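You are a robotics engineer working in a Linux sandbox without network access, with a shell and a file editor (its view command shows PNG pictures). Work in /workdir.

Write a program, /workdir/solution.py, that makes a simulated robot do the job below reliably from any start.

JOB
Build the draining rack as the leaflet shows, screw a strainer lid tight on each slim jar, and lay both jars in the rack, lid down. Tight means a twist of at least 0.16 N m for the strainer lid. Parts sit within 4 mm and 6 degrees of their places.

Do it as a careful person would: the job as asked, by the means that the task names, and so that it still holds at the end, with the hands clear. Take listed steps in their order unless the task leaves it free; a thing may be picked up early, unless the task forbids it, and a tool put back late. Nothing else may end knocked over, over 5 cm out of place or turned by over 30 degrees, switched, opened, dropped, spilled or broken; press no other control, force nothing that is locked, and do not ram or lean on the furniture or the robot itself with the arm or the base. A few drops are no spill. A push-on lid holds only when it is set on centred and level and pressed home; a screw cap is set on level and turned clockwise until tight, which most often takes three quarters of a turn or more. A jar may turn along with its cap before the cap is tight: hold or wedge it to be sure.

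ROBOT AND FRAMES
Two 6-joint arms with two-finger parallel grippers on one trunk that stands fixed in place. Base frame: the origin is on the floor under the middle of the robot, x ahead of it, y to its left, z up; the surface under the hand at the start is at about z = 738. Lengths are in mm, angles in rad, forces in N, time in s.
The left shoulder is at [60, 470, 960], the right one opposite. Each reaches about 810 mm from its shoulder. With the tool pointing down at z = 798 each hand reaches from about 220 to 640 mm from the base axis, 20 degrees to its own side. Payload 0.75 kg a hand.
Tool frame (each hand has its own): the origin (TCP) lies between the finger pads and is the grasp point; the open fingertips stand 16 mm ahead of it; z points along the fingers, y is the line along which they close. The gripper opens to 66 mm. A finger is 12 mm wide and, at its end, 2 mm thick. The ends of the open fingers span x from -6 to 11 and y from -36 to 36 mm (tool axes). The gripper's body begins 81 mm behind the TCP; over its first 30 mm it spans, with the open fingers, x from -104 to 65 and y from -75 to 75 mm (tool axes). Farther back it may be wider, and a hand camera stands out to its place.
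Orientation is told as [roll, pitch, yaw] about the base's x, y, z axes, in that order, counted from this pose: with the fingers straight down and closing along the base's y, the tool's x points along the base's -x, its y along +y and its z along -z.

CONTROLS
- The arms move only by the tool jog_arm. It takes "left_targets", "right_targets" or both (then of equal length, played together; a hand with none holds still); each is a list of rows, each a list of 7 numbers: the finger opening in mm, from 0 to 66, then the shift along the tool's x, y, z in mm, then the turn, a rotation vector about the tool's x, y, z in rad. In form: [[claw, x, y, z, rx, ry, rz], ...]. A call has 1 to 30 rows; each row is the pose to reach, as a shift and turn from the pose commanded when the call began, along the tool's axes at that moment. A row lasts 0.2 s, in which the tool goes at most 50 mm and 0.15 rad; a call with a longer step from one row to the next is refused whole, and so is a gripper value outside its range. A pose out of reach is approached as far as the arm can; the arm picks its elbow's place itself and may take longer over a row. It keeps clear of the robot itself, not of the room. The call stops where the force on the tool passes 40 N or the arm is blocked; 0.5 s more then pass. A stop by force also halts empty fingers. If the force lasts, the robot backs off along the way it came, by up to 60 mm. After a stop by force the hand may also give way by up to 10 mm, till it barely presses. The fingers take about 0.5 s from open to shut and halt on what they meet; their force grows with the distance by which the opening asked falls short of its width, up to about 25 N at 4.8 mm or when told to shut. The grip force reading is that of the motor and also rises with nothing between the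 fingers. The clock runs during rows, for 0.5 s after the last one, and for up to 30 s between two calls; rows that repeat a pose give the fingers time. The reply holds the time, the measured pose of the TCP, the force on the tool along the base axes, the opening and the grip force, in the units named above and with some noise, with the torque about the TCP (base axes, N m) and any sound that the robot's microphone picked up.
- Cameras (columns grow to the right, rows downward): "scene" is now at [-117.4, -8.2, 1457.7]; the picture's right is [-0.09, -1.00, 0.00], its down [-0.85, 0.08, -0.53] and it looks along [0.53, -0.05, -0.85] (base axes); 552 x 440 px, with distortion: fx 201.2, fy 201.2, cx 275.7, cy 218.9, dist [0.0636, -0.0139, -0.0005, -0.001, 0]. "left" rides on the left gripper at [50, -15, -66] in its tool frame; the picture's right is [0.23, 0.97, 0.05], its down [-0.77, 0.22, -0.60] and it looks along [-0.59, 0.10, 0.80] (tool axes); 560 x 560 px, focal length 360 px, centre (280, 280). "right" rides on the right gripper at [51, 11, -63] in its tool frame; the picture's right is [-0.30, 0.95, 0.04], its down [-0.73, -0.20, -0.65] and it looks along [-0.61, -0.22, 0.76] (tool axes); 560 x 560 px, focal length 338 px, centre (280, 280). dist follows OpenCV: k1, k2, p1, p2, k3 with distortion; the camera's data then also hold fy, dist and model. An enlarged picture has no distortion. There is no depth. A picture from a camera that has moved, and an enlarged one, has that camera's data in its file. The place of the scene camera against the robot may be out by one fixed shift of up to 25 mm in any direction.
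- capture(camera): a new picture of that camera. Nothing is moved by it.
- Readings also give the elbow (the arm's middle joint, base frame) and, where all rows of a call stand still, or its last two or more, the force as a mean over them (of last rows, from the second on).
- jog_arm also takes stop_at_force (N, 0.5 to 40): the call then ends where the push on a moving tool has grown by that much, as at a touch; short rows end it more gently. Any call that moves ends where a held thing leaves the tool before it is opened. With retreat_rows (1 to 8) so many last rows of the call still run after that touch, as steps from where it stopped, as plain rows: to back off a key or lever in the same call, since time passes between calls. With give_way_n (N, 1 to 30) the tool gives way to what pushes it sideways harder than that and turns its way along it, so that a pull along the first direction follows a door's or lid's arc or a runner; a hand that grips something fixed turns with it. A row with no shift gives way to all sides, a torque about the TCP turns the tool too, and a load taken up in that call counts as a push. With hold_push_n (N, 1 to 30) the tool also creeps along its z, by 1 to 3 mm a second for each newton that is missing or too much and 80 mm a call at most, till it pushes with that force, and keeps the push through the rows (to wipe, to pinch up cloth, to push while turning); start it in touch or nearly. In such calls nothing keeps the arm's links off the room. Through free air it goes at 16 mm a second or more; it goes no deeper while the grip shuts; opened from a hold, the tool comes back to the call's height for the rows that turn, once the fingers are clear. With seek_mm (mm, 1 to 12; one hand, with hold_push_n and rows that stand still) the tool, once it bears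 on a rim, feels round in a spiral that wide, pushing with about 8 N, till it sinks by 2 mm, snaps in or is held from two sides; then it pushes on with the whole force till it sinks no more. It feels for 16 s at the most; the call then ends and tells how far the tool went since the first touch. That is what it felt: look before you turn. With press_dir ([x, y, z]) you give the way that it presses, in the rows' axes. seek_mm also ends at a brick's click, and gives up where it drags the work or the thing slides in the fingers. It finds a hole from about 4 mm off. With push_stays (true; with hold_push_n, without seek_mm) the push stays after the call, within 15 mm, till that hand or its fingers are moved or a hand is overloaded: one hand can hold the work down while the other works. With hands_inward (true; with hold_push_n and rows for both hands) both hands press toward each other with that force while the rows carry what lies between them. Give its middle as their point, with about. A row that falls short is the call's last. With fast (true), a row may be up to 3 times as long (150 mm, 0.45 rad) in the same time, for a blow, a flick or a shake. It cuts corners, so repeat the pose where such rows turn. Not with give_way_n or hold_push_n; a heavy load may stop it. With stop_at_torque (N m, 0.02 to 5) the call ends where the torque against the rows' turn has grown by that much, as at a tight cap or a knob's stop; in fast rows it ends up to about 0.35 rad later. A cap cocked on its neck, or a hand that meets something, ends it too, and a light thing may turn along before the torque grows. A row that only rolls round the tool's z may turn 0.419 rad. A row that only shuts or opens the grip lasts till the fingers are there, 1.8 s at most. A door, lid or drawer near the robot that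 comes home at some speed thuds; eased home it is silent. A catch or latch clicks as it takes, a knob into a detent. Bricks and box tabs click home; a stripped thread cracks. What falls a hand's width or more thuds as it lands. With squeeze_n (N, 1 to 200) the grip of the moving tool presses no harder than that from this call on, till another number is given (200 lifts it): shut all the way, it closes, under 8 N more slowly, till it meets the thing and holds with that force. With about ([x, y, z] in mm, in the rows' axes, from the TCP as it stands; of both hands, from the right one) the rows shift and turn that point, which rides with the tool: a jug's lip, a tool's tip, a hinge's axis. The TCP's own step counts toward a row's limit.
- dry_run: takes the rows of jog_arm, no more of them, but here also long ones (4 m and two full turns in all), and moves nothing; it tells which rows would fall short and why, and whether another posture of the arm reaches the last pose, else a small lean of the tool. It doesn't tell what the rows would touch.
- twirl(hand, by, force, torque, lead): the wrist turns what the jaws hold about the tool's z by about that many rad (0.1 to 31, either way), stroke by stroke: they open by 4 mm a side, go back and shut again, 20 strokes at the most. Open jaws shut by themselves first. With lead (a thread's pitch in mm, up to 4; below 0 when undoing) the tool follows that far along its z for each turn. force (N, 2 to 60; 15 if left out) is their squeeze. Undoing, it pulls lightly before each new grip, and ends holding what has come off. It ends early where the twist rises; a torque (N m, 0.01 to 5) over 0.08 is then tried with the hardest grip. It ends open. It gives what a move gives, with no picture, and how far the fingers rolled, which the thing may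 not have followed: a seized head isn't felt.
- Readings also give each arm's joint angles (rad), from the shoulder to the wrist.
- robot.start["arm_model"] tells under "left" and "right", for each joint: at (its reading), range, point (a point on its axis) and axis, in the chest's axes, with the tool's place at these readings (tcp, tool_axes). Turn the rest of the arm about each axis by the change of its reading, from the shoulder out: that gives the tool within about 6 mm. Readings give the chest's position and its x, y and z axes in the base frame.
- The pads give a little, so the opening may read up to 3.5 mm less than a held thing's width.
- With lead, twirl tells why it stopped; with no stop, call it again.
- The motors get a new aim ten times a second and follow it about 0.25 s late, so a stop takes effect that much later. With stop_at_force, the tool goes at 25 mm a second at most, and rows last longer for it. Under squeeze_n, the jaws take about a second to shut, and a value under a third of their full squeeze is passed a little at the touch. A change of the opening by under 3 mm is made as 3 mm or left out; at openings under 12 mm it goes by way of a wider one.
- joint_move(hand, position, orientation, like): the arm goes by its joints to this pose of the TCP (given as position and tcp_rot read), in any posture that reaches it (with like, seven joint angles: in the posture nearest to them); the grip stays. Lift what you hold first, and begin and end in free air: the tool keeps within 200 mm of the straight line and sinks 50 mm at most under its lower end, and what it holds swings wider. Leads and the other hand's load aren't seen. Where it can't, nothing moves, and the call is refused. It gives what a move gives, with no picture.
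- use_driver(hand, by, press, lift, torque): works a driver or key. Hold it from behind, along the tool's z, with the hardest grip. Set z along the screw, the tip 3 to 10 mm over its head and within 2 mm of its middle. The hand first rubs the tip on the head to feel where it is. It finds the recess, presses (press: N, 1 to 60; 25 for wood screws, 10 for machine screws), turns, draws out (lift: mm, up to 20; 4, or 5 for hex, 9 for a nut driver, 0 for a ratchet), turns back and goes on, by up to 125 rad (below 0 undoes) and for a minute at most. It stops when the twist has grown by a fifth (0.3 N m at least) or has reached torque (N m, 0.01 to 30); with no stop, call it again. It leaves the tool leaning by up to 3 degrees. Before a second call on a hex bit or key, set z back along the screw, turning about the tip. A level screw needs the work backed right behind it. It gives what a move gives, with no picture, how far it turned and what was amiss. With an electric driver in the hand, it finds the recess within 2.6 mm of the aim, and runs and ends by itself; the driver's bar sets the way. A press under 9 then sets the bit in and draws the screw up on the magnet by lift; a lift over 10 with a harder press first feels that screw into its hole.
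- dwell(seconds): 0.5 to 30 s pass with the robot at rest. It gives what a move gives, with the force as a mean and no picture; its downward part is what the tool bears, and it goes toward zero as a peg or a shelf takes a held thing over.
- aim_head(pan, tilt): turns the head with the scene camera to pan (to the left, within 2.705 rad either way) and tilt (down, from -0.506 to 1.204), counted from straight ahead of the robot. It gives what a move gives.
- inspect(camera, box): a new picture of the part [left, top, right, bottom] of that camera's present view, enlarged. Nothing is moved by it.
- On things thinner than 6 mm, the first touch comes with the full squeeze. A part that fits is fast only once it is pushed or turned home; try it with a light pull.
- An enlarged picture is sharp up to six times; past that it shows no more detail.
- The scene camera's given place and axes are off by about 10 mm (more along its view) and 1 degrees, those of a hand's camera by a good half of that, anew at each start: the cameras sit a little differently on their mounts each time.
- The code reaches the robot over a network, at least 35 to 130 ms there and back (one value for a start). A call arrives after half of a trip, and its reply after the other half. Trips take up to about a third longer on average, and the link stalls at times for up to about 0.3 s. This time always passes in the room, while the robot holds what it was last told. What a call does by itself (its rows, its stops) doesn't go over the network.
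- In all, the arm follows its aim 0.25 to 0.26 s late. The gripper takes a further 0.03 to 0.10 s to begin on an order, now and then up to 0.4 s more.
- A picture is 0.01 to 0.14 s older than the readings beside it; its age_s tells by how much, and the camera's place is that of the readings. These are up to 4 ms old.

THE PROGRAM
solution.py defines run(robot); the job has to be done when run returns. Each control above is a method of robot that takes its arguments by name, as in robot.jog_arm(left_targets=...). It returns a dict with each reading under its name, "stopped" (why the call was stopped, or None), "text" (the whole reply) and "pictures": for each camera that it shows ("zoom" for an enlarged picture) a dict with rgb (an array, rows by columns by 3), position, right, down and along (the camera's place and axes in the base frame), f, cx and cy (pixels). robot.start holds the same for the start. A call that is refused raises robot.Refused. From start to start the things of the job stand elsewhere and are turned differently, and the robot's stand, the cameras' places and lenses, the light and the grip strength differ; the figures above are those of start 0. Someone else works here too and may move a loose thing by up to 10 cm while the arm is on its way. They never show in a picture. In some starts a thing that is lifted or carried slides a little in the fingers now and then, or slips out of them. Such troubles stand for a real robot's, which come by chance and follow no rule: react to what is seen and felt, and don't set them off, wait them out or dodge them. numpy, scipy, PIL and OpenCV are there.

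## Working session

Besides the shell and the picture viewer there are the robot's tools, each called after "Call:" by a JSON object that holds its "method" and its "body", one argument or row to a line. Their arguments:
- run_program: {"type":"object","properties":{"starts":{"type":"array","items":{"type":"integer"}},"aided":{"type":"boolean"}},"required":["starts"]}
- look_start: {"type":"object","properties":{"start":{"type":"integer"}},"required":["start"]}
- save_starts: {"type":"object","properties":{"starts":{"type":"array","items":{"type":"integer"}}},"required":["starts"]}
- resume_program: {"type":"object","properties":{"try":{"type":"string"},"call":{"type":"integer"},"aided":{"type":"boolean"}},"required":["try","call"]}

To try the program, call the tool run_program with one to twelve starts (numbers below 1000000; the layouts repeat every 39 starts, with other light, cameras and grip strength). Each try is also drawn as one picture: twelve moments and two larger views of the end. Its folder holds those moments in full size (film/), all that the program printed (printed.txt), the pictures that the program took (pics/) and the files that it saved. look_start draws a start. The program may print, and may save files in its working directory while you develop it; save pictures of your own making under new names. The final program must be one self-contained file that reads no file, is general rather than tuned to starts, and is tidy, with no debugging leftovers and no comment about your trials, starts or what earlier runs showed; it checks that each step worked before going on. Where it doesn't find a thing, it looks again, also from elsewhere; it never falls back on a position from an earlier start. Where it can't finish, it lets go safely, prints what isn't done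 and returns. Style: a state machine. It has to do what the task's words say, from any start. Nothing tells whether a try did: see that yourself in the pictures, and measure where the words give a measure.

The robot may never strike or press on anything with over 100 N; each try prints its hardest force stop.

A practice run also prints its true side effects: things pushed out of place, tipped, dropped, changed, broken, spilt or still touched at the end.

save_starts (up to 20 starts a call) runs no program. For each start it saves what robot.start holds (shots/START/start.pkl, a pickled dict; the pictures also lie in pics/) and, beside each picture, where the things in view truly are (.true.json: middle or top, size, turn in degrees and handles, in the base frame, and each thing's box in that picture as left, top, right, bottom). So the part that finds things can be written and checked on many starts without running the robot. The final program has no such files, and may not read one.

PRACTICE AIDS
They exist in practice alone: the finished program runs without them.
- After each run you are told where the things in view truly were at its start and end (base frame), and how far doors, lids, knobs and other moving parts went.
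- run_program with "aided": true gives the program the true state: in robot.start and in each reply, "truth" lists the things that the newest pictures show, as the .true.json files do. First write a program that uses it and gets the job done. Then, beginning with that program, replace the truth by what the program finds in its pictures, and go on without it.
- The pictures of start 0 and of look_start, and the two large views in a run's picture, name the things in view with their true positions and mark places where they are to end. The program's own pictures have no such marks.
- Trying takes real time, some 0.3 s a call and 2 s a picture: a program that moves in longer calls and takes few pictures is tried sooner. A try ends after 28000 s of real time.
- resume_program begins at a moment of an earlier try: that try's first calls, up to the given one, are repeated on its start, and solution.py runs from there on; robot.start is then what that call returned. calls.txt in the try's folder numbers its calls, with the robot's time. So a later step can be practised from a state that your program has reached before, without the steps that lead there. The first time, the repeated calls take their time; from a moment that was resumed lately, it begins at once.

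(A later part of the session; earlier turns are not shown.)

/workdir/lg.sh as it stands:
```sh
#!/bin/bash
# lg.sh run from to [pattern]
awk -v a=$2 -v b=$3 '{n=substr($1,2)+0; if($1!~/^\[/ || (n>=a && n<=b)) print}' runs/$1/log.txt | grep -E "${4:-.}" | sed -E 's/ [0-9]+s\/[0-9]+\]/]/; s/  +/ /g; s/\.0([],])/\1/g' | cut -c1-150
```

```bash
cd /workdir && cat > ev.sh <<'EOF'
#!/bin/bash
./lg.sh $1 $2 $3 "STATE [^cr]|DROPPED|FOUND|MOVED (side|rail \[|lid|jar \[|base)|PRINT [a-z_]*: [^d]|PRINT A|LOST|GRIP${4:+|$4}" | uniq -f1 | sed -E 's/MOVED (\w+) \[[^]]*\] ->/ true \1/; s/STATE //; s/([0-9])\.[0-9]* /\1 /g; s/([0-9])\.[0-9]*\]/\1]/g; s/ z \[.*//' | cut -c1-90
EOF
chmod +x ev.sh; ./ev.sh 023_start8 560 660; echo; ./ev.sh 023_start1 600 2011 | head -75
```

```text
[561]  true jar [450, -66, 816] -138 0
[562] hold_jar
[563] GRIP left jar [451 -64 52] [-0 2 77]
[570] LOST jar [450 -65 728]
[570] PRINT hold_jar: the jar is not where it was
[576]  true jar [437, -149, 848] -141 19
[578] search
[581]  true jar [281, -475, 934] 174 2
[592]  true jar [428, -134, 950] -151 8
[592] FOUND jar
[600]  true jar [365, -139, 958] -180 2
[600] FOUND jar
[608]  true jar [349, -102, 950] -141 8
[608] FOUND jar
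[616]  true jar [462, -103, 952] 176 1
[616] FOUND jar
[624]  true jar [328, -296, 950] -158 8
[624] FOUND jar
[632]  true jar [453, -270, 959] 160 2
[632] FOUND jar
[641]  true jar [283, -472, 935] 175 1
[641] FOUND jar
[653] PRINT search: stopped in row 25 (right hand): the arm was blocked (upper arm on some
[658]  true jar [203, -367, 962] 113 14
[660] search

[610] take_lid
[610] GRIP right lid [ 428 -379 16] [ 3 1 18]
[626] set_lid
[628] DROPPED lid [ 486 -218 142] 0.0
[629] LOST lid [ 486 -217 876]
[636]  true lid [493, -239, 757] -17 0
[638] search
[652] FOUND lid [ 486 -240 16] tilt 2 ev 544 sh 0.93
[652] hold_jar
[653] GRIP left jar [456 -72 54] [-0 2 77]
[667] take_lid
[667] GRIP right lid [ 486 -240 16] [-3 1 18]
[681] set_lid
[705] screw_lid
[749] put_jar_aside
[751] DROPPED closed jar [457 -71 157] 0.0
[752] LOST closed jar [458 -70 844]
[757]  true jar [626, -54, 769] 39 89
[757]  true lid [659, -92, 770] 43 89
[759] search
[773] FOUND closed jar [626 -57 27] tilt 90 ev 140 sh 0.54
[773] take_jar
[773] GRIP right jar [ 534 -387 62] [ 0 0 77]
[790] stand_jar
[792] DROPPED jar [ 526 -243 116] 0.0
[793] LOST jar [ 523 -242 805]
[798]  true lid [421, -222, 754] 149 10
[798]  true jar [470, -362, 777] 105 90
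[801] LOST lid [ 442 -278 751]
[801] search
[814] FOUND lid [ 412 -223 14] tilt 9 ev 618 sh 0.95
[823] FOUND jar
[847] FOUND jar [ 462 -364 35] tilt 89 ev 161 sh 0.61
[847] take_jar
[847] GRIP right jar [ 462 -364 35] [ 0 0 77]
[865] stand_jar
[873]  true jar [454, -68, 795] 157 180
[875] hold_jar
[877] GRIP left jar [455 -71 54] [ 1 2 77]
[891] take_lid
[891] GRIP right lid [ 413 -223 13] [ 2 -2 18]
[905] set_lid
[989] put_down
[995] take_lid
[995] GRIP right lid [ 301 -440 8] [-2 -2 18]
[997]  true lid [310, -439, 749] -67 0
[1008] set_lid
[1115] PRINT set_lid: the lid does not go onto the neck
[1123] hold_jar
[1125] GRIP left jar [450 -70 55] [ 1 2 77]
[1140] set_lid
[1186] put_down
[1193] take_lid
[1193] GRIP right lid [ 301 -441 8] [ 2 -2 18]
[1195]  true lid [311, -441, 749] -161 0
[1206] set_lid
[1310] PRINT set_lid: the lid does not go onto the neck
[1318] hold_jar
[1320] GRIP left jar [450 -69 55] [ 1 2 77]
[1337] set_lid
[1424] put_down
[1431] take_lid
[1431] GRIP right lid [ 302 -439 8] [ 1 3 18]
[1433]  true lid [312, -439, 749] 98 0
[1445] set_lid
[1553] PRINT set_lid: the lid does not go onto the neck
[1561] hold_jar
[1563] GRIP left jar [451 -68 55] [ 1 2 77]
[1580] set_lid
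[1644] put_down
[1651] take_lid
[1651] GRIP right lid [ 299 -439 8] [-3 1 18]
[1653]  true lid [309, -439, 749] -6 0
[1667] set_lid
[1777] PRINT set_lid: the lid does not go onto the neck
```

```bash
cd /workdir && ls && wc -l src/* && cat build.sh && cat src/10_geometry.py src/20_shapes.py
```

```text
__pycache__
build.sh
data
dev
ev.sh
lg.sh
log.txt
mont.py
pics
py
res.sh
runs
shots
show.py
solution.py
src
start0
tab.py
    97 src/10_geometry.py
   146 src/20_shapes.py
   252 src/30_vision.py
   167 src/35_search.py
   246 src/40_estimate.py
   212 src/50_arm.py
   356 src/60_scene.py
   147 src/70_handling.py
   118 src/72_base.py
   129 src/74_sides.py
    80 src/76_rails.py
   275 src/78_jars.py
    47 src/80_mishaps.py
   155 src/90_job.py
  2427 total
#!/bin/bash
cd /workdir; cat src/*.py "$@" > solution.py; python3 -m py_compile solution.py
from collections import Counter, namedtuple
from itertools import product, repeat

import cv2
import numpy as np
from scipy.sparse import csr_matrix
from scipy.sparse.csgraph import dijkstra
from scipy.spatial import ConvexHull
from scipy.spatial.transform import Rotation

# ---------------------------------------------------------------- geometry

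EX, EY, EZ = np.eye(3)
DOWN = np.diag([-1.0, 1.0, -1.0])
DEG = np.pi / 180


def rot_x(a):
    c, s = np.cos(a), np.sin(a)
    return np.array([[1.0, 0, 0], [0, c, -s], [0, s, c]])


def rot_y(a):
    c, s = np.cos(a), np.sin(a)
    return np.array([[c, 0, s], [0, 1.0, 0], [-s, 0, c]])


def rot_z(a):
    c, s = np.cos(a), np.sin(a)
    return np.array([[c, -s, 0], [s, c, 0], [0, 0, 1.0]])


def turn(vector):
    return cv2.Rodrigues(np.array(vector, float))[0]


def turn_vector(R):
    return Rotation.from_matrix(R).as_rotvec()


def norm(v):
    return float(np.linalg.norm(v))


def unit(v):
    return np.asarray(v, float) / max(norm(v), 1e-9)


def wrap(angle):
    return (angle + np.pi) % (2 * np.pi) - np.pi


def heading(v):
    return float(np.arctan2(v[1], v[0]))


def angle_between(a, b):
    return float(np.arccos(np.clip(unit(a) @ unit(b), -1, 1)))


def pose(R=np.eye(3), p=(0, 0, 0)):
    T = np.eye(4)
    T[:3, :3], T[:3, 3] = R, p
    return T


def shift(x=0.0, y=0.0, z=0.0):
    return pose(p=(x, y, z))


def inverse(T):
    return pose(T[:3, :3].T, -T[:3, :3].T @ T[:3, 3])


def apply(T, points):
    return np.asarray(points, float) @ T[:3, :3].T + T[:3, 3]


def from_twist(t):
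    return pose(turn(t[3:]), t[:3])


def to_twist(T):
    return np.r_[T[:3, 3], turn_vector(T[:3, :3])]


def blend(A, B, share):
    return A @ from_twist(to_twist(inverse(A) @ B) * share)


def frame(origin, z, y):
    """The pose with this z axis whose y axis is nearest to the given one."""
    z = unit(z)
    y = unit(y - z * (np.asarray(y) @ z))
    return pose(np.c_[np.cross(y, z), y, z], origin)


# ---------------------------------------------------------------- shapes of the parts (mm)

COLOUR_AXES = {'green': (-0.6, 1.0, -0.4), 'mesh': (0.6, -1.0, 0.4), 'orange': (1.2, -0.4, -0.8),
               'wood': (0.7, 0.3, -1.0), 'steel': (-0.6, 0.0, 1.1), 'glass': (-2.6, 1.2, -0.4),
               'core': (-0.5, 2.2, -1.0)}

SLOT_X, SLOT_TOP, TRAY_FLOOR, RIM_TOP = 90.0, 19.3, 6.5, 17.0
NOTCHES = ((-41.9, 40.1), (11.3, 57.5), (46.7, 92.8))
NOTCH_RADIUS, BOARD_TOP = 5.6, 8.0
JAR_RADIUS, JAR_HEIGHT, BAY_X = 27.9, 107.7, 39.0
LID_RADIUS, LID_HEIGHT = 28.9, 15.9
LID_LOOSE, LID_TIGHT = 101.5, 96.1  # heights of the lid's open end over the jar's bottom
ROD_RADIUS, RING_RADIUS = 5.0, 10.9


class Solid:
    """A convex piece. `look` names the feature map that shows its outline; `tone` is what it blends with."""

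    def __init__(self, corners, look=None, tone=None):
        self.corners = np.asarray(corners, float)
        self.planes = np.unique(np.round(ConvexHull(self.corners).equations, 5), axis=0)
        self.centre = (self.corners.min(axis=0) + self.corners.max(axis=0)) / 2
        self.radius = np.linalg.norm(self.corners - self.centre, axis=1).max()
        self.look, self.tone = look, tone or look

    def gaps(self, T, points):
        """About how far points lie outside the piece when it has the pose T."""
        return (apply(inverse(T), points) @ self.planes[:, :3].T + self.planes[:, 3]).max(axis=-1)


def moved(shape, T):
    return [Solid(apply(T, solid.corners), solid.look, solid.tone) for solid in shape]


def cloud(shape, spacing):
    """Points strewn over the surface of a shape."""
    points = []
    for solid in shape:
        for a, b, c in solid.corners[ConvexHull(solid.corners).simplices]:
            n = int(max(norm(a - b), norm(b - c), norm(c - a)) / spacing) + 1
            points += [a + ((b - a) * i + (c - a) * j) / n for i in range(n + 1) for j in range(n + 1 - i)]
    points = np.vstack([solid.corners for solid in shape] + [points])
    return points[np.unique(np.round(points / spacing), axis=0, return_index=True)[1]]


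def box(xs, ys, zs, look=None, tone=None):
    return Solid([(x, y, z) for x in xs for y in ys for z in zs], look, tone)


def drum(levels, look=None, tone=None, axis=2, sides=32):
    """A body of revolution through (height, radius) levels."""
    a = np.arange(sides) * 2 * np.pi / sides
    rings = np.vstack([np.c_[r * np.cos(a), r * np.sin(a), np.full(sides, z)] for z, r in levels])
    return Solid(np.roll(rings, axis - 2, axis=1), look, tone)


def base_shape():
    """Origin on the table midway between the slots, which run along y; the green tab is toward -y."""
    shape = []
    for x in (-SLOT_X, SLOT_X):
        for s in (-1, 1):
            for xs, ys in (((x + 3 * s, x + 5.8 * s), (-67.3, 67.3)), ((x - 5.8, x + 5.8), (64.5 * s, 67.3 * s))):
                shape += [box(xs, ys, (TRAY_FLOOR, SLOT_TOP), 'dark'), box(xs, ys, (SLOT_TOP, SLOT_TOP + 0.02), 'sheen')]
    for s in (-1, 1):
        shape += [box((107 * s, 110 * s), (-85, 85), (0, RIM_TOP)), box((-110, 110), (82 * s, 85 * s), (0, RIM_TOP))]
    return shape + [box((-30, 30), (-97, -84.9), (13.2, RIM_TOP), 'green'),
                    box((-110, 110), (-85, 85), (0, TRAY_FLOOR - 2))]


def side_shape():
    """Origin in the middle of the foot edge; y runs toward the high end."""
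    (y1, z1), (y2, z2), (y3, z3) = NOTCHES
    r, ear, cut = NOTCH_RADIUS, 10.0, 2.8
    tops = [[(-64, z1 + ear - cut), (cut - 64, z1 + ear), (y1 - r - cut, z1 + ear), (y1 - r, z1 + ear - cut)],
            [(y1 + r, z1 + 7.2), (y2 - 13.2, z2 + ear), (y2 - r - cut, z2 + ear), (y2 - r, z2 + ear - cut)],
            [(y2 + r, z2 + 6.9), (y3 - 13.3, z3 + ear), (y3 - r - cut, z3 + ear), (y3 - r, z3 + ear - cut)],
            [(y3 + r, z3 + ear - cut), (y3 + r + cut, z3 + ear), (64 - cut, z3 + ear), (64, z3 + ear - cut)]]
    for y, z in NOTCHES:
        arc = [(y - r, z - 1.5), (y - 2.4, z - 5.2), (y + 2.4, z - 5.2), (y + r, z - 1.5)]
        tops += [arc[i:i + 2] for i in range(3)]
    return [Solid([(x, y, z) for x in (-2.5, 2.5) for y, z in top + [(top[0][0], 0), (top[-1][0], 0)]], 'orange')
            for top in tops]


def rail_shape():
    """Origin in the middle; x runs along the rod."""
    rings = [(x, RING_RADIUS) for x in (-61.5, -16.5, 16.5, 61.5)] + [(-98.5, 7.9), (98.5, 7.9)]
    return [drum([(-95.5, ROD_RADIUS), (95.5, ROD_RADIUS)], 'steel', axis=0, sides=20)] + [
        drum([(x - 3, r - 0.8), (x - 2.2, r), (x + 2.2, r), (x + 3, r - 0.8)], 'dark', axis=0, sides=20) for x, r in rings]


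def jar_shape():
    """Body, sprouts, neck and the top of the sprouts' core; origin in the middle of the bottom."""
    return [drum([(0, 24.3), (4, JAR_RADIUS), (86.3, JAR_RADIUS), (94, 24.4)], 'glass'), drum([(4, 22), (69.5, 22)]),
            drum([(94, 24.4), (JAR_HEIGHT, 24.4)], 'glass'), drum([(70.3, 15.9), (70.4, 15.9)], 'core')]


def lid_shape():
    """Origin in the middle of the open end."""
    return [drum([(0, 28.3), (0.6, LID_RADIUS), (LID_HEIGHT - 0.8, LID_RADIUS), (LID_HEIGHT, 28)], 'green'),
            drum([(LID_HEIGHT - 0.4, 21.1), (LID_HEIGHT - 0.3, 21.1)], 'mesh')]


def closed_jar_shape():
    return jar_shape()[:2] + [drum([(3.8, 19), (3.9, 19)], 'core')] + moved(lid_shape(), shift(z=LID_TIGHT))


def jar_board_shape():
    holders = [box((x - 6, x + 6), (-68, 68), (BOARD_TOP, 22), tone='wood') for x in (70, 115)]
    return [box((-132.5, 132.5), (-85, 85), (0, BOARD_TOP), 'wood')] + holders


def rail_board_shape():
    bars = [box((x - 4, x + 4), (-70, 70), (BOARD_TOP, 22), tone='wood') for x in (-85, 85)]
    return [box((-117.5, 117.5), (-85, 85), (0, BOARD_TOP), 'wood')] + bars


def finger_shape(side):
    """One finger in tool axes, its tip's inner face at y = 0."""
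    def wedge(levels, look):
        return Solid([(x, side * y, z) for z, xs, ys in levels for x in xs for y in ys], look, 'dark')
    return [wedge([(16, (-1.2, 8.7), (0, 1.6)), (-30, (-17.7, 17.8), (4.5, 22.2))], 'dark'),
            wedge([(-27, (-18.5, 18.5), (3, 23)), (-49, (-30, 30), (4, 29)), (-64, (-30, 30), (4, 29))], None),
            wedge([(-64, (-23, 23), (0, 29)), (-81, (-23, 23), (0, 29))], None)]


SHAPES = {'base': base_shape(), 'side': side_shape(), 'rail': rail_shape(), 'jar': jar_shape(), 'lid': lid_shape(),
          'closed jar': closed_jar_shape(), 'jar board': jar_board_shape(), 'rail board': rail_board_shape()}
ROUND = ('jar', 'lid', 'closed jar')
WIDTHS = {'side': 5.0, 'rail': 2 * ROD_RADIUS, 'jar': 2 * JAR_RADIUS, 'lid': 2 * LID_RADIUS, 'closed jar': 2 * JAR_RADIUS}
SPINES = {'side': EY + EZ, 'rail': EX, 'jar': EZ, 'lid': EZ, 'closed jar': EZ}  # the axes that a grip centres
WEIGHTS = {'side': 0.2, 'rail': 0.2, 'jar': 0.8, 'lid': 0.1, 'closed jar': 0.9}
FINGERS = {side: finger_shape(side) for side in (-1, 1)}
HAND = [box((-30, 34), (-76, 76), (-108, -80), tone='dark'), box((35, 69), (-30, 30), (-90, -58), tone='camera'),
        box((-42, 32), (-32, 32), (-225, -108), tone='dark'), box((-114, -42), (-25, 25), (-160, -95), tone='dark')]
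FOREARM = [box((-30, 30), (-35, 35), (-20, 320), tone='dark'), box((-25, 25), (-55, 55), (-20, 70), tone='dark')]
UPPER_ARM = [box((-25, 25), (-30, 30), (0, 240), tone='dark'), box((-25, 85), (-55, 55), (240, 330), tone='dark')]
PLATFORM = [box((-400, 182), (-720, 720), (772, 836), tone='dark')]
LEAFLET_ZONE = [Solid([(x, y, z) for y in (-350, 260) for x, z in ((700, 800), (810, 1020), (950, 1020), (950, 800))])]
HAZE = drum([(0, 120), (120, 120)], sides=12)  # round the last place of a thing that has gone missing
CLOUDS = {kind: cloud(shape, 9) for kind, shape in SHAPES.items()}
HULLS = {kind: Solid(np.vstack([solid.corners for solid in shape])) for kind, shape in SHAPES.items()}
FINGER_CLOUDS = {side: cloud(shape, 7) for side, shape in FINGERS.items()}
HAND_CLOUD, FOREARM_CLOUD = cloud(HAND, 16), cloud(FOREARM, 30)
```

```bash
cd /workdir && cat src/30_vision.py src/35_search.py
```

```text
# ---------------------------------------------------------------- pictures and outlines

FULL_CONTRAST = 0.35
FEWEST_POINTS = 15
NEAREST = 35.0
INDEPENDENT_POINTS = 40
EDGE_NOISE, SHAPE_NOISE = 0.5, 0.2
CLARITY = {'glass': 0.7, 'core': 0.45, 'sheen': 0.4, 'steel': 0.25}  # these outlines are faint before some backgrounds


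class View:
    """One undistorted picture with the feature maps in which outlines are sought."""

    def __init__(self, picture):
        self.rgb = picture['rgb'].astype(np.float32)
        self.f = float(picture['f'])
        self.centre = np.array([picture['cx'], picture['cy']], float) - 0.5
        self.size = np.array(self.rgb.shape[1::-1])
        u, _, vt = np.linalg.svd(np.c_[picture['right'], picture['down'], picture['along']])
        self.told = pose(u @ vt, picture['position'])
        self.maps = {}

    def pixels(self, points):
        return points[..., :2] / np.maximum(points[..., 2:], 1.0) * self.f + self.centre

    def rays(self, pixels):
        xy = (np.asarray(pixels, float) - self.centre) / self.f
        return np.concatenate([xy, np.ones(xy.shape[:-1] + (1,))], axis=-1)

    def inside(self, pixels, margin=3):
        return ((pixels >= margin) & (pixels <= self.size - 1 - margin)).all(axis=-1)

    def feature(self, look, blur):
        """A map that is high on things of this look, whatever the light's colour and strength."""
        if (look, blur) not in self.maps:
            smooth = cv2.GaussianBlur(self.rgb, (0, 0), blur)
            if look == 'dark':
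                value = -1.6 * np.log(smooth.mean(axis=2) + 45)
            elif look == 'sheen':
                value = 2.0 * np.log(smooth.mean(axis=2) + 25)
            else:
                value = np.log(smooth + 10) @ np.array(COLOUR_AXES[look], np.float32)
            self.maps[look, blur] = value.astype(np.float32)
        return self.maps[look, blur]

    def sample(self, look, blur, pixels):
        flat = pixels.reshape(-1, pixels.shape[-2], 2).astype(np.float32)
        values = cv2.remap(self.feature(look, blur), flat, None, cv2.INTER_LINEAR, borderMode=cv2.BORDER_REPLICATE)
        return values.reshape(pixels.shape[:-1])

    def contrast(self, looks, pixels, normals, blur):
        """How much each edge stands out inward of its normal; pixels is (edges, trials, 2)."""
        result = np.zeros(pixels.shape[:2], np.float32)
        for look in set(looks):
            rows = looks == look
            step = normals[rows] * (0.6 + blur)
            result[rows] = self.sample(look, blur, pixels[rows] - step) - self.sample(look, blur, pixels[rows] + step)
        return result

    def nearest_edges(self, looks, pixels, normals, reach):
        """For each point the pixel of the best edge along its normal, and how far it can be trusted."""
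        offsets = np.arange(-np.ceil(reach) - 1, np.ceil(reach) + 2)
        across, along = normals[:, None], normals[:, None, ::-1] * [1, -1]
        line = pixels[:, None] + offsets[:, None] * across
        contrast = sum(self.contrast(looks, line + k * along, across, 0.8) for k in (-1.3, 0, 1.3)) / 3
        inner = contrast[:, 1:-1]
        peaks = np.where((inner >= contrast[:, :-2]) & (inner > contrast[:, 2:]), np.maximum(inner, 0), 0)
        at = (peaks * np.exp(-0.5 * (offsets[1:-1] / reach) ** 2)).argmax(axis=1)
        rows = np.arange(len(at))
        before, top, after = contrast[rows, at], contrast[rows, at + 1], contrast[rows, at + 2]
        fine = np.clip(0.5 * (before - after) / np.minimum(before - 2 * top + after, -1e-6), -0.5, 0.5)
        trust = np.clip((peaks[rows, at] - 0.05) / 0.12, 0, 1) * self.inside(pixels)
        return pixels + (offsets[at + 1] + fine)[:, None] * normals, trust


def first_hits(solid, T, rays):
    """Depths at which rays from the camera enter a solid that has the pose T in the camera's frame."""
    depth = np.full(len(rays), np.inf)
    centre = apply(T, solid.centre)
    near = np.flatnonzero(centre @ centre - (rays @ centre) ** 2 / (rays ** 2).sum(axis=1) < solid.radius ** 2)
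    if len(near):
        normals = solid.planes[:, :3] @ T[:3, :3].T
        slope = rays[near] @ normals.T
        reach = (normals @ T[:3, 3] - solid.planes[:, 3]) / np.where(np.abs(slope) < 1e-9, 1e-9, slope)
        enter = np.where(slope <= -1e-9, reach, 0).max(axis=1)
        leave = np.where(slope > -1e-9, reach, np.inf).min(axis=1)
        depth[near] = np.where(enter < leave, enter, np.inf)
    return depth


class Outline:
    """Points on the visible silhouette of a shape that has the pose T in the camera's frame."""

    def __init__(self, view, shape, T, others=(), spacing=4.0):
        points, normals, looks = [np.zeros((0, 3))], [np.zeros((0, 2))], []
        for solid in shape:
            seen = apply(T, solid.corners)
            if solid.look is None or seen[:, 2].min() < 5:
                continue
            flat = view.pixels(seen)
            ring = cv2.convexHull(flat.astype(np.float32), returnPoints=False).ravel()
            after = np.roll(ring, -1)
            steps = flat[after] - flat[ring]
            lengths = np.maximum(np.linalg.norm(steps, axis=1), 1e-6)
            ends = np.cumsum(lengths)
            along = np.arange(spacing / 2, ends[-1], spacing)
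            edge = np.searchsorted(ends, along)
            share = 1 - (ends[edge] - along) / lengths[edge]
            z0, z1 = seen[ring[edge], 2], seen[after[edge], 2]
            share = (share * z0 / (share * z0 + (1 - share) * z1))[:, None]
            points.append(solid.corners[ring[edge]] * (1 - share) + solid.corners[after[edge]] * share)
            normals.append(steps[edge][:, ::-1] * [1, -1] / lengths[edge, None])
            looks += [solid.look] * len(edge)
        points, normals, looks = np.vstack(points), np.vstack(normals), np.array(looks, str)
        seen = apply(T, points)
        pixels = view.pixels(seen)
        keep = np.sort(np.unique(np.round(np.c_[pixels / spacing, normals, looks == 'sheen']), axis=0, return_index=True)[1])
        keep = keep[view.inside(pixels[keep]) & (seen[keep, 2] > NEAREST)]
        points, normals, looks, seen, pixels = points[keep], normals[keep], looks[keep], seen[keep], pixels[keep]
        rays = view.rays(pixels + normals * np.maximum(1.5, 0.5 * view.f / seen[:, 2:]))
        keep, backed = np.ones(len(points), bool), looks != 'sheen'
        middle = unit(rays.sum(axis=0))
        spread = np.arccos(np.min(rays @ middle / np.linalg.norm(rays, axis=1), initial=1.0))
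        for solids, place in [(shape, T), *others]:
            centres = apply(place, [solid.centre for solid in solids])
            distances = np.linalg.norm(centres, axis=1)
            aside = distances * np.sin(np.clip(np.arccos(np.clip(centres @ middle / distances, -1, 1)) - spread, 0, np.pi / 2))
            for solid in [solid for solid, gap in zip(solids, aside) if gap < solid.radius]:
                left = np.flatnonzero(keep)
                depth = first_hits(solid, place, rays[left])
                hidden = (depth < seen[left, 2] - 1.5) & (solid.tone != 'glass' or solids is not shape)
                keep[left] = ~hidden & ~(np.isfinite(depth) & (looks[left] == solid.tone))
                backed[left] |= np.isfinite(depth) & (solid.tone == 'dark')
        keep &= backed
        self.points, self.normals, self.looks, self.pixels = points[keep], normals[keep], looks[keep], pixels[keep]

    def __len__(self):
        return len(self.points)


class Match:
    """The pose, near a guess with a known spread, in which a shape's outline lies best on a picture's edges."""

    def __init__(self, view, shape, guess, spread, others=()):
        self.view, self.guess, self.T = view, guess, guess
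        self.stiffness = np.linalg.inv(spread + np.diag([1e-4] * 3 + [1e-8] * 3))
        self.quality, self.clarity, self.information, self.pull = 0.0, 1.0, np.zeros((6, 6)), np.zeros(6)
        reach = np.inf
        for last in (False, False, True):
            if reach < 6 and not last:
                continue
            self.outline = Outline(view, shape, self.T, others)
            if len(self.outline) < FEWEST_POINTS:
                self.quality = 0.0
                return
            if last:
                self.T = self.settle(self.T, (4, 3, 2.5, 2), slice(None))[1]
                return
            few = slice(None, None, max(1, len(self.outline) // 130))
            starts, reach = self.search(np.linalg.inv(self.stiffness + self.information / 150), few)
            reaches = [r for r in (20, 14, 10, 7, 5) if r <= reach] + [4]
            _, best = max((self.settle(T, reaches + [3], few) for T in starts), key=lambda found: found[0])
            self.T = self.settle(best, [3], few)[1]

    @property
    def hidden(self):
        return len(self.outline) < 2 * FEWEST_POINTS

    @property
    def good(self):
        return self.quality >= 0.5 * self.clarity and self.surprise < 6

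    @property
    def doubtful(self):
        return self.quality < 0.75 * self.clarity and not self.hidden

    @property
    def refuted(self):
        return self.quality < 0.3 and not self.hidden

    @property
    def merit(self):
        """What the picture says for the pose or, below zero, against it."""
        return min(len(self.outline) / 100, 1) * (self.quality - 0.5 * self.clarity)

    def search(self, spread, few):
        """The best few poses on a grid over the ways in which the spread moves the outline most."""
        view, outline = self.view, self.outline
        points, normals, pixels = outline.points[few], outline.normals[few], outline.pixels[few]
        values, vectors = np.linalg.eigh(spread)
        root = vectors * np.sqrt(np.maximum(values, 0))
        slopes = np.vstack([edge_errors(view, self.T, points, np.tile(axis, (len(points), 1)), pixels)[1]
                            for axis in np.eye(2)])
        _, sizes, ways = np.linalg.svd(slopes @ root / np.sqrt(len(points)), full_matrices=False)
        if sizes[0] < 1.2:
            return [self.T], 0
        for step in (2.5, 4, 6, 9, 13, 19, 28):
            counts = np.round(3 * sizes / step - 0.2).astype(int)
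            if np.prod(2.0 * counts + 1) < 16000:
                break
        grid = np.stack(np.meshgrid(*[np.arange(-n, n + 1) for n in counts]), axis=-1).reshape(-1, 6) * step
        sigmas = grid / np.maximum(sizes, 1e-6)
        near = np.linalg.norm(sigmas, axis=1) < 3.6
        grid, sigmas = grid[near], sigmas[near]
        twists = sigmas @ ways @ root.T
        turns = self.T[:3, :3] @ Rotation.from_rotvec(twists[:, 3:]).as_matrix()
        seen = (turns @ points.T).transpose(2, 0, 1) + apply(self.T, twists[:, :3])
        contrast = view.contrast(outline.looks[few], view.pixels(seen), normals[:, None], min(0.4 * step, 6))
        score = np.clip(contrast, -0.05, FULL_CONTRAST).mean(axis=0) * (1 - 0.012 * (sigmas ** 2).sum(axis=1))
        starts = [self.T]
        while len(starts) < 8 and score.max() > 0:
            best = score.argmax()
            starts.append(self.T @ from_twist(twists[best]))
            score[np.linalg.norm(grid - grid[best], axis=1) < 1.9 * step] = 0
        return starts, 2 * step

    def settle(self, T, reaches, few):
        """Draws the outline onto the nearest edges within ever shorter reaches; gives a score and the pose."""
        view, outline = self.view, self.outline
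        points, normals, looks = outline.points[few], outline.normals[few], outline.looks[few]
        noise = np.hypot(EDGE_NOISE, SHAPE_NOISE * view.f / apply(T, points)[:, 2].mean())
        worth = min(1.0, INDEPENDENT_POINTS / len(points)) / noise ** 2
        groups = looks == np.unique(looks)[:, None]  # all edges of one look may seem a little swollen or shrunk
        for reach in reaches:
            pixels = view.pixels(apply(T, points))
            targets, trust = view.nearest_edges(looks, pixels, normals, reach)
            for _ in range(2):
                errors, slopes = edge_errors(view, T, points, normals, targets)
                weights = worth * trust / (1 + (errors / (0.7 * reach)) ** 2) ** 2
                swelling = (groups * weights) @ slopes / (groups @ weights + 1 / (0.8 * noise) ** 2)[:, None]
                weighted = (slopes - groups.T @ swelling).T * weights
                away = to_twist(inverse(self.guess) @ T)
                self.information = weighted @ slopes
                self.pull = self.information @ away - weighted @ errors
                away = np.linalg.solve(self.information + self.stiffness, self.pull)
                T = self.guess @ from_twist(away)
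        self.support = trust * np.exp(-0.5 * (errors / (1.9 * noise)) ** 2)
        clarities = [CLARITY.get(look, 1.0) for look in looks]
        self.quality, self.clarity = np.average([self.support, clarities], axis=1, weights=clarities)
        self.surprise = float(np.sqrt(away @ self.stiffness @ away))
        return self.quality - 0.004 * self.surprise ** 2, T


def edge_errors(view, T, points, normals, targets):
    """Pixel distances of points from their edges, and their slopes by a twist of T in its own frame."""
    seen = apply(T, points)
    errors = ((view.pixels(seen) - targets) * normals).sum(axis=1)
    z = seen[:, 2:]
    pull = view.f / z * np.c_[normals, -(normals * seen[:, :2] / z).sum(axis=1)] @ T[:3, :3]
    return errors, np.c_[pull, np.cross(points, pull)]


# ---------------------------------------------------------------- finding things anywhere on the table

def turned(T, step, span=360):
    return [pose(rot_z(angle * DEG)) @ T for angle in range(0, span, step)]


def tipped(kind, tilts, heights, step):
    """Postures at these tilts, with the lowest corner at these heights, turned every way."""
    postures = []
    for tilt, height in product(tilts, heights):
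        R = rot_y(tilt * DEG)
        T = pose(R, (0, 0, height - (HULLS[kind].corners @ R[2]).min()))
        postures += turned(T, step, 360 if tilt % 180 or kind == 'side' else 180 if kind == 'rail' else 1)
    return postures


SPOTS = np.array([(x, y, 0) for x in range(200, 745, 5) for y in range(-590, 500, 5)], np.float32)
POSTURES = {'base': turned(np.eye(4), 5), 'side': turned(shift(z=BOARD_TOP), 8), 'rail': turned(shift(z=25), 4, 180),
            'jar': [shift(z=BOARD_TOP)], 'lid': [shift(z=BOARD_TOP)], 'closed jar': [np.eye(4)],
            'jar board': turned(np.eye(4), 5), 'rail board': turned(np.eye(4), 5, 180)}
FALLEN = {'side': tipped('side', range(-120, 121, 15), [4], 8),
          'rail': tipped('rail', [0], (0, 14, 36, 53, 88), 4) + tipped('rail', (8, 16, 26, 38), [3], 4),
          'lid': tipped('lid', range(0, 181, 18), (4, 50, 100), 30), 'jar': tipped('jar', (0, 12, 75, 90, 105), [4], 10),
          'closed jar': tipped('closed jar', (0, 12, 45, 70, 90, 110, 135, 160, 180), (4, 35), 10)}
CLEAR_CONTRAST = 0.2


def edge_strength(view, outline, rows, seen, blur_mm):
    """From 0 to 1, how clear an edge lies at each of the points `seen`, which are (outline rows, trials, 3)."""
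    blur = max(round(2 * blur_mm * view.f / float(seen[0, :, 2].mean())) / 2, 0.8)
    contrast = view.contrast(outline.looks[rows], view.pixels(seen), outline.normals[rows, None], blur)
    return np.tanh(np.maximum(contrast / CLEAR_CONTRAST, -0.3))


def telling(outline, clarity):
    """A weight for each point, high for the rarer and clearer looks; the sheen, which needs the right light, has none."""
    looks, look, counts = np.unique(outline.looks, return_inverse=True, return_counts=True)
    weights = ((looks != 'sheen') * [clarity.get(each, 1.0) for each in looks] / (counts + 5.0) ** 0.7)[look]
    return weights * np.count_nonzero(weights) / max(weights.sum(), 1e-9)


def proposals(view, kind, spots, postures, clarity, count):
    """Poses, anywhere in a view, at which much of a shape's outline meets edges."""
    back, found = inverse(view.place), []
    spots = spots[view.inside(view.pixels(apply(back, spots)), 10) & (apply(back, spots)[:, 2] < 2 * view.place[2, 3])]
    if not len(spots):
        return []
    moves = (spots @ back[:3, :3].T).astype(np.float32)
    for T in postures:
        outline = Outline(view, SHAPES[kind], back @ shift(*spots.mean(axis=0)) @ T)
        if len(outline) < FEWEST_POINTS:
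            continue
        left, sums = np.arange(len(spots)), np.cumsum(telling(outline, clarity))
        for points, kept in ((14, 500), (90, 40)):
            rows = np.searchsorted(sums, (np.arange(points) + 0.5) / points * sums[-1])
            seen = apply(back @ T, outline.points[rows]).astype(np.float32)[:, None] + moves[left]
            score = edge_strength(view, outline, rows, seen, 2.2).mean(axis=0)
            order = np.argsort(-score)[:kept]
            left, score = left[order], score[order]
        found += [(value, shift(*spot) @ T) for value, spot in zip(score, spots[left])]
    chosen = []
    for _, T in sorted(found, key=lambda pair: -pair[0]):
        if all(norm(T[:3, 3] - other[:3, 3]) > 11 or norm(T[:3, :3] - other[:3, :3]) > 0.4 for other in chosen):
            chosen.append(T)
        if len(chosen) == count:
            break
    return chosen


class Sighting:
    """A proposed pose, nudged to where it agrees best with several views, and then a little for each of them."""

    def __init__(self, views, kind, T, others, eye=None):
        """A pose that comes with the `eye` that saw it may lie anywhere along that ray and lean any way."""
        self.shape, self.clarity = SHAPES[kind], {} if eye is None else CLARITY
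        outlines = self.outlines(views, T, others)
        if eye is None:
            turns = np.array([0, kind == 'side', kind not in ROUND]) / HULLS[kind].radius
            ways = np.r_[1, 1, any(view.arm for view in views) and kind != 'side', turns]
        else:
            turns = np.array([kind != 'rail', 1, kind not in ROUND]) / HULLS[kind].radius
            ways, ray = np.r_[1, 1, 1, turns], unit(apply(T, HULLS[kind].centre) - eye)
            T = self.best([shift(*ray * way) @ T for way in range(-45, 46, 3)], outlines, 3)
            T = self.nudged(T, outlines, ways, (5, 4, 4, 3))
            outlines = self.outlines(views, T, others)
        self.T = self.nudged(T, outlines, ways, (3, 3, 2, 2, 1, 1, 0.5))
        self.seen = [(view, self.nudged(self.T, [(view, outline)], np.r_[1, 1, 1, 0, 0, turns[2] / 2], (2, 1, 0.5)))
                     for view, outline in outlines]

    def outlines(self, views, T, others):
        """The views that show some of the outline, each with what it shows."""
        found = []
        for view in views:
            back = inverse(view.place)
            found.append((view, Outline(view, self.shape, back @ T, view.robot + [(shape, back @ place) for shape, place in others])))
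        return [(view, outline) for view, outline in found if len(outline)]

    def best(self, trials, outlines, blur_mm):
        score = np.zeros(len(trials))
        for view, outline in outlines:
            seen = np.float32(inverse(view.place) @ trials)[:, :3] @ np.float32(np.c_[outline.points, np.ones(len(outline))].T)
            strengths = edge_strength(view, outline, slice(None), seen.transpose(2, 0, 1), blur_mm)
            score += telling(outline, self.clarity) @ strengths
        return trials[score.argmax()]

    def nudged(self, T, outlines, ways, steps):
        nudges = np.array(list(product(*[(0, -way, way) if way else (0,) for way in ways])))
        for step in steps:
            trials = np.tile(T, (len(nudges), 1, 1))
            trials[:, :3, :3] = T[:3, :3] @ Rotation.from_rotvec(nudges[:, 3:] * step).as_matrix()
            trials[:, :3, 3] += nudges[:, :3] * step
            T = self.best(trials, outlines, 0.8 * step)
        return T

    def weigh(self, others):
        """Sets how much of the outline that the other solids leave visible is confirmed, in all and as a share."""
        confirmed, length = 0.0, 0.0
        for view, T in self.seen:
            for _, outline in self.outlines([view], T, others):
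                mm = apply(inverse(view.place) @ T, outline.points)[:, 2].mean() / view.f
                targets, trust = view.nearest_edges(outline.looks, outline.pixels, outline.normals, max(2.0, 2.0 / mm))
                misses = np.linalg.norm(targets - outline.pixels, axis=1) / max(1.2, 1.3 / mm)
                lengths = 4 * mm * telling(outline, self.clarity)
                confirmed += lengths @ (trust * np.exp(-0.5 * misses ** 2))
                length += lengths.sum()
        self.evidence, self.share = confirmed - 0.45 * length, confirmed / (length + 15)
        return self.evidence


def overlap(kind, T, other_kind, other_T):
    """Whether two things would have to share space."""
    def inside(points, shape, place):
        return np.mean(np.min([solid.gaps(place, points) for solid in shape], axis=0) < 1.0)
    return max(inside(apply(T, CLOUDS[kind]), SHAPES[other_kind], other_T),
               inside(apply(other_T, CLOUDS[other_kind]), SHAPES[kind], T)) > 0.1


def buried(kind, T, others):
    """Whether much of a thing would lie under the table's top or inside other things."""
    points = apply(shift(z=2) @ T, np.vstack([(solid.corners + solid.centre) / 2 for solid in SHAPES[kind]]))
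    gaps = [solid.gaps(place, points) for shape, place in others for solid in shape]
    return np.mean(np.min([points[:, 2], *gaps], axis=0) < 0) > 0.4


def sightings(views, kind, count, known, spots, fallen):
    """The best-confirmed poses for up to `count` things of a kind; `known` lists other things as (kind, pose)."""
    solids = [(SHAPES[other], T) for other, T in known]
    pool = [Sighting(views, kind, T, solids) for view in views
            for T in proposals(view, kind, spots, POSTURES[kind], {}, 3 + 2 * count)]
    if fallen:
        pool += [Sighting(views, kind, T, solids, view.place[:3, 3]) for view in views
                 for T in proposals(view, kind, spots, FALLEN[kind], CLARITY, 10)]
    for sighting in pool:
        sighting.weigh(solids)
    pool = [sighting for sighting in pool if sighting.share > 0.3 and not buried(kind, sighting.T, solids) and not any(
        overlap(kind, sighting.T, other, T) for other, T in known if other == kind)]
    chosen = []
    for _ in range(count if count == 1 else 2 * count):
        chosen = chosen[len(chosen) >= count:]
        free = [one for one in pool if not any(overlap(kind, one.T, kind, other.T) for other in chosen)]
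        screens = solids + [(other.shape, other.T) for other in chosen]
        best = max(free, key=lambda one: one.weigh(screens), default=None)
        if best and best.share > 0.5 and best.evidence > 100 * fallen:
            chosen.append(best)
    return chosen
```

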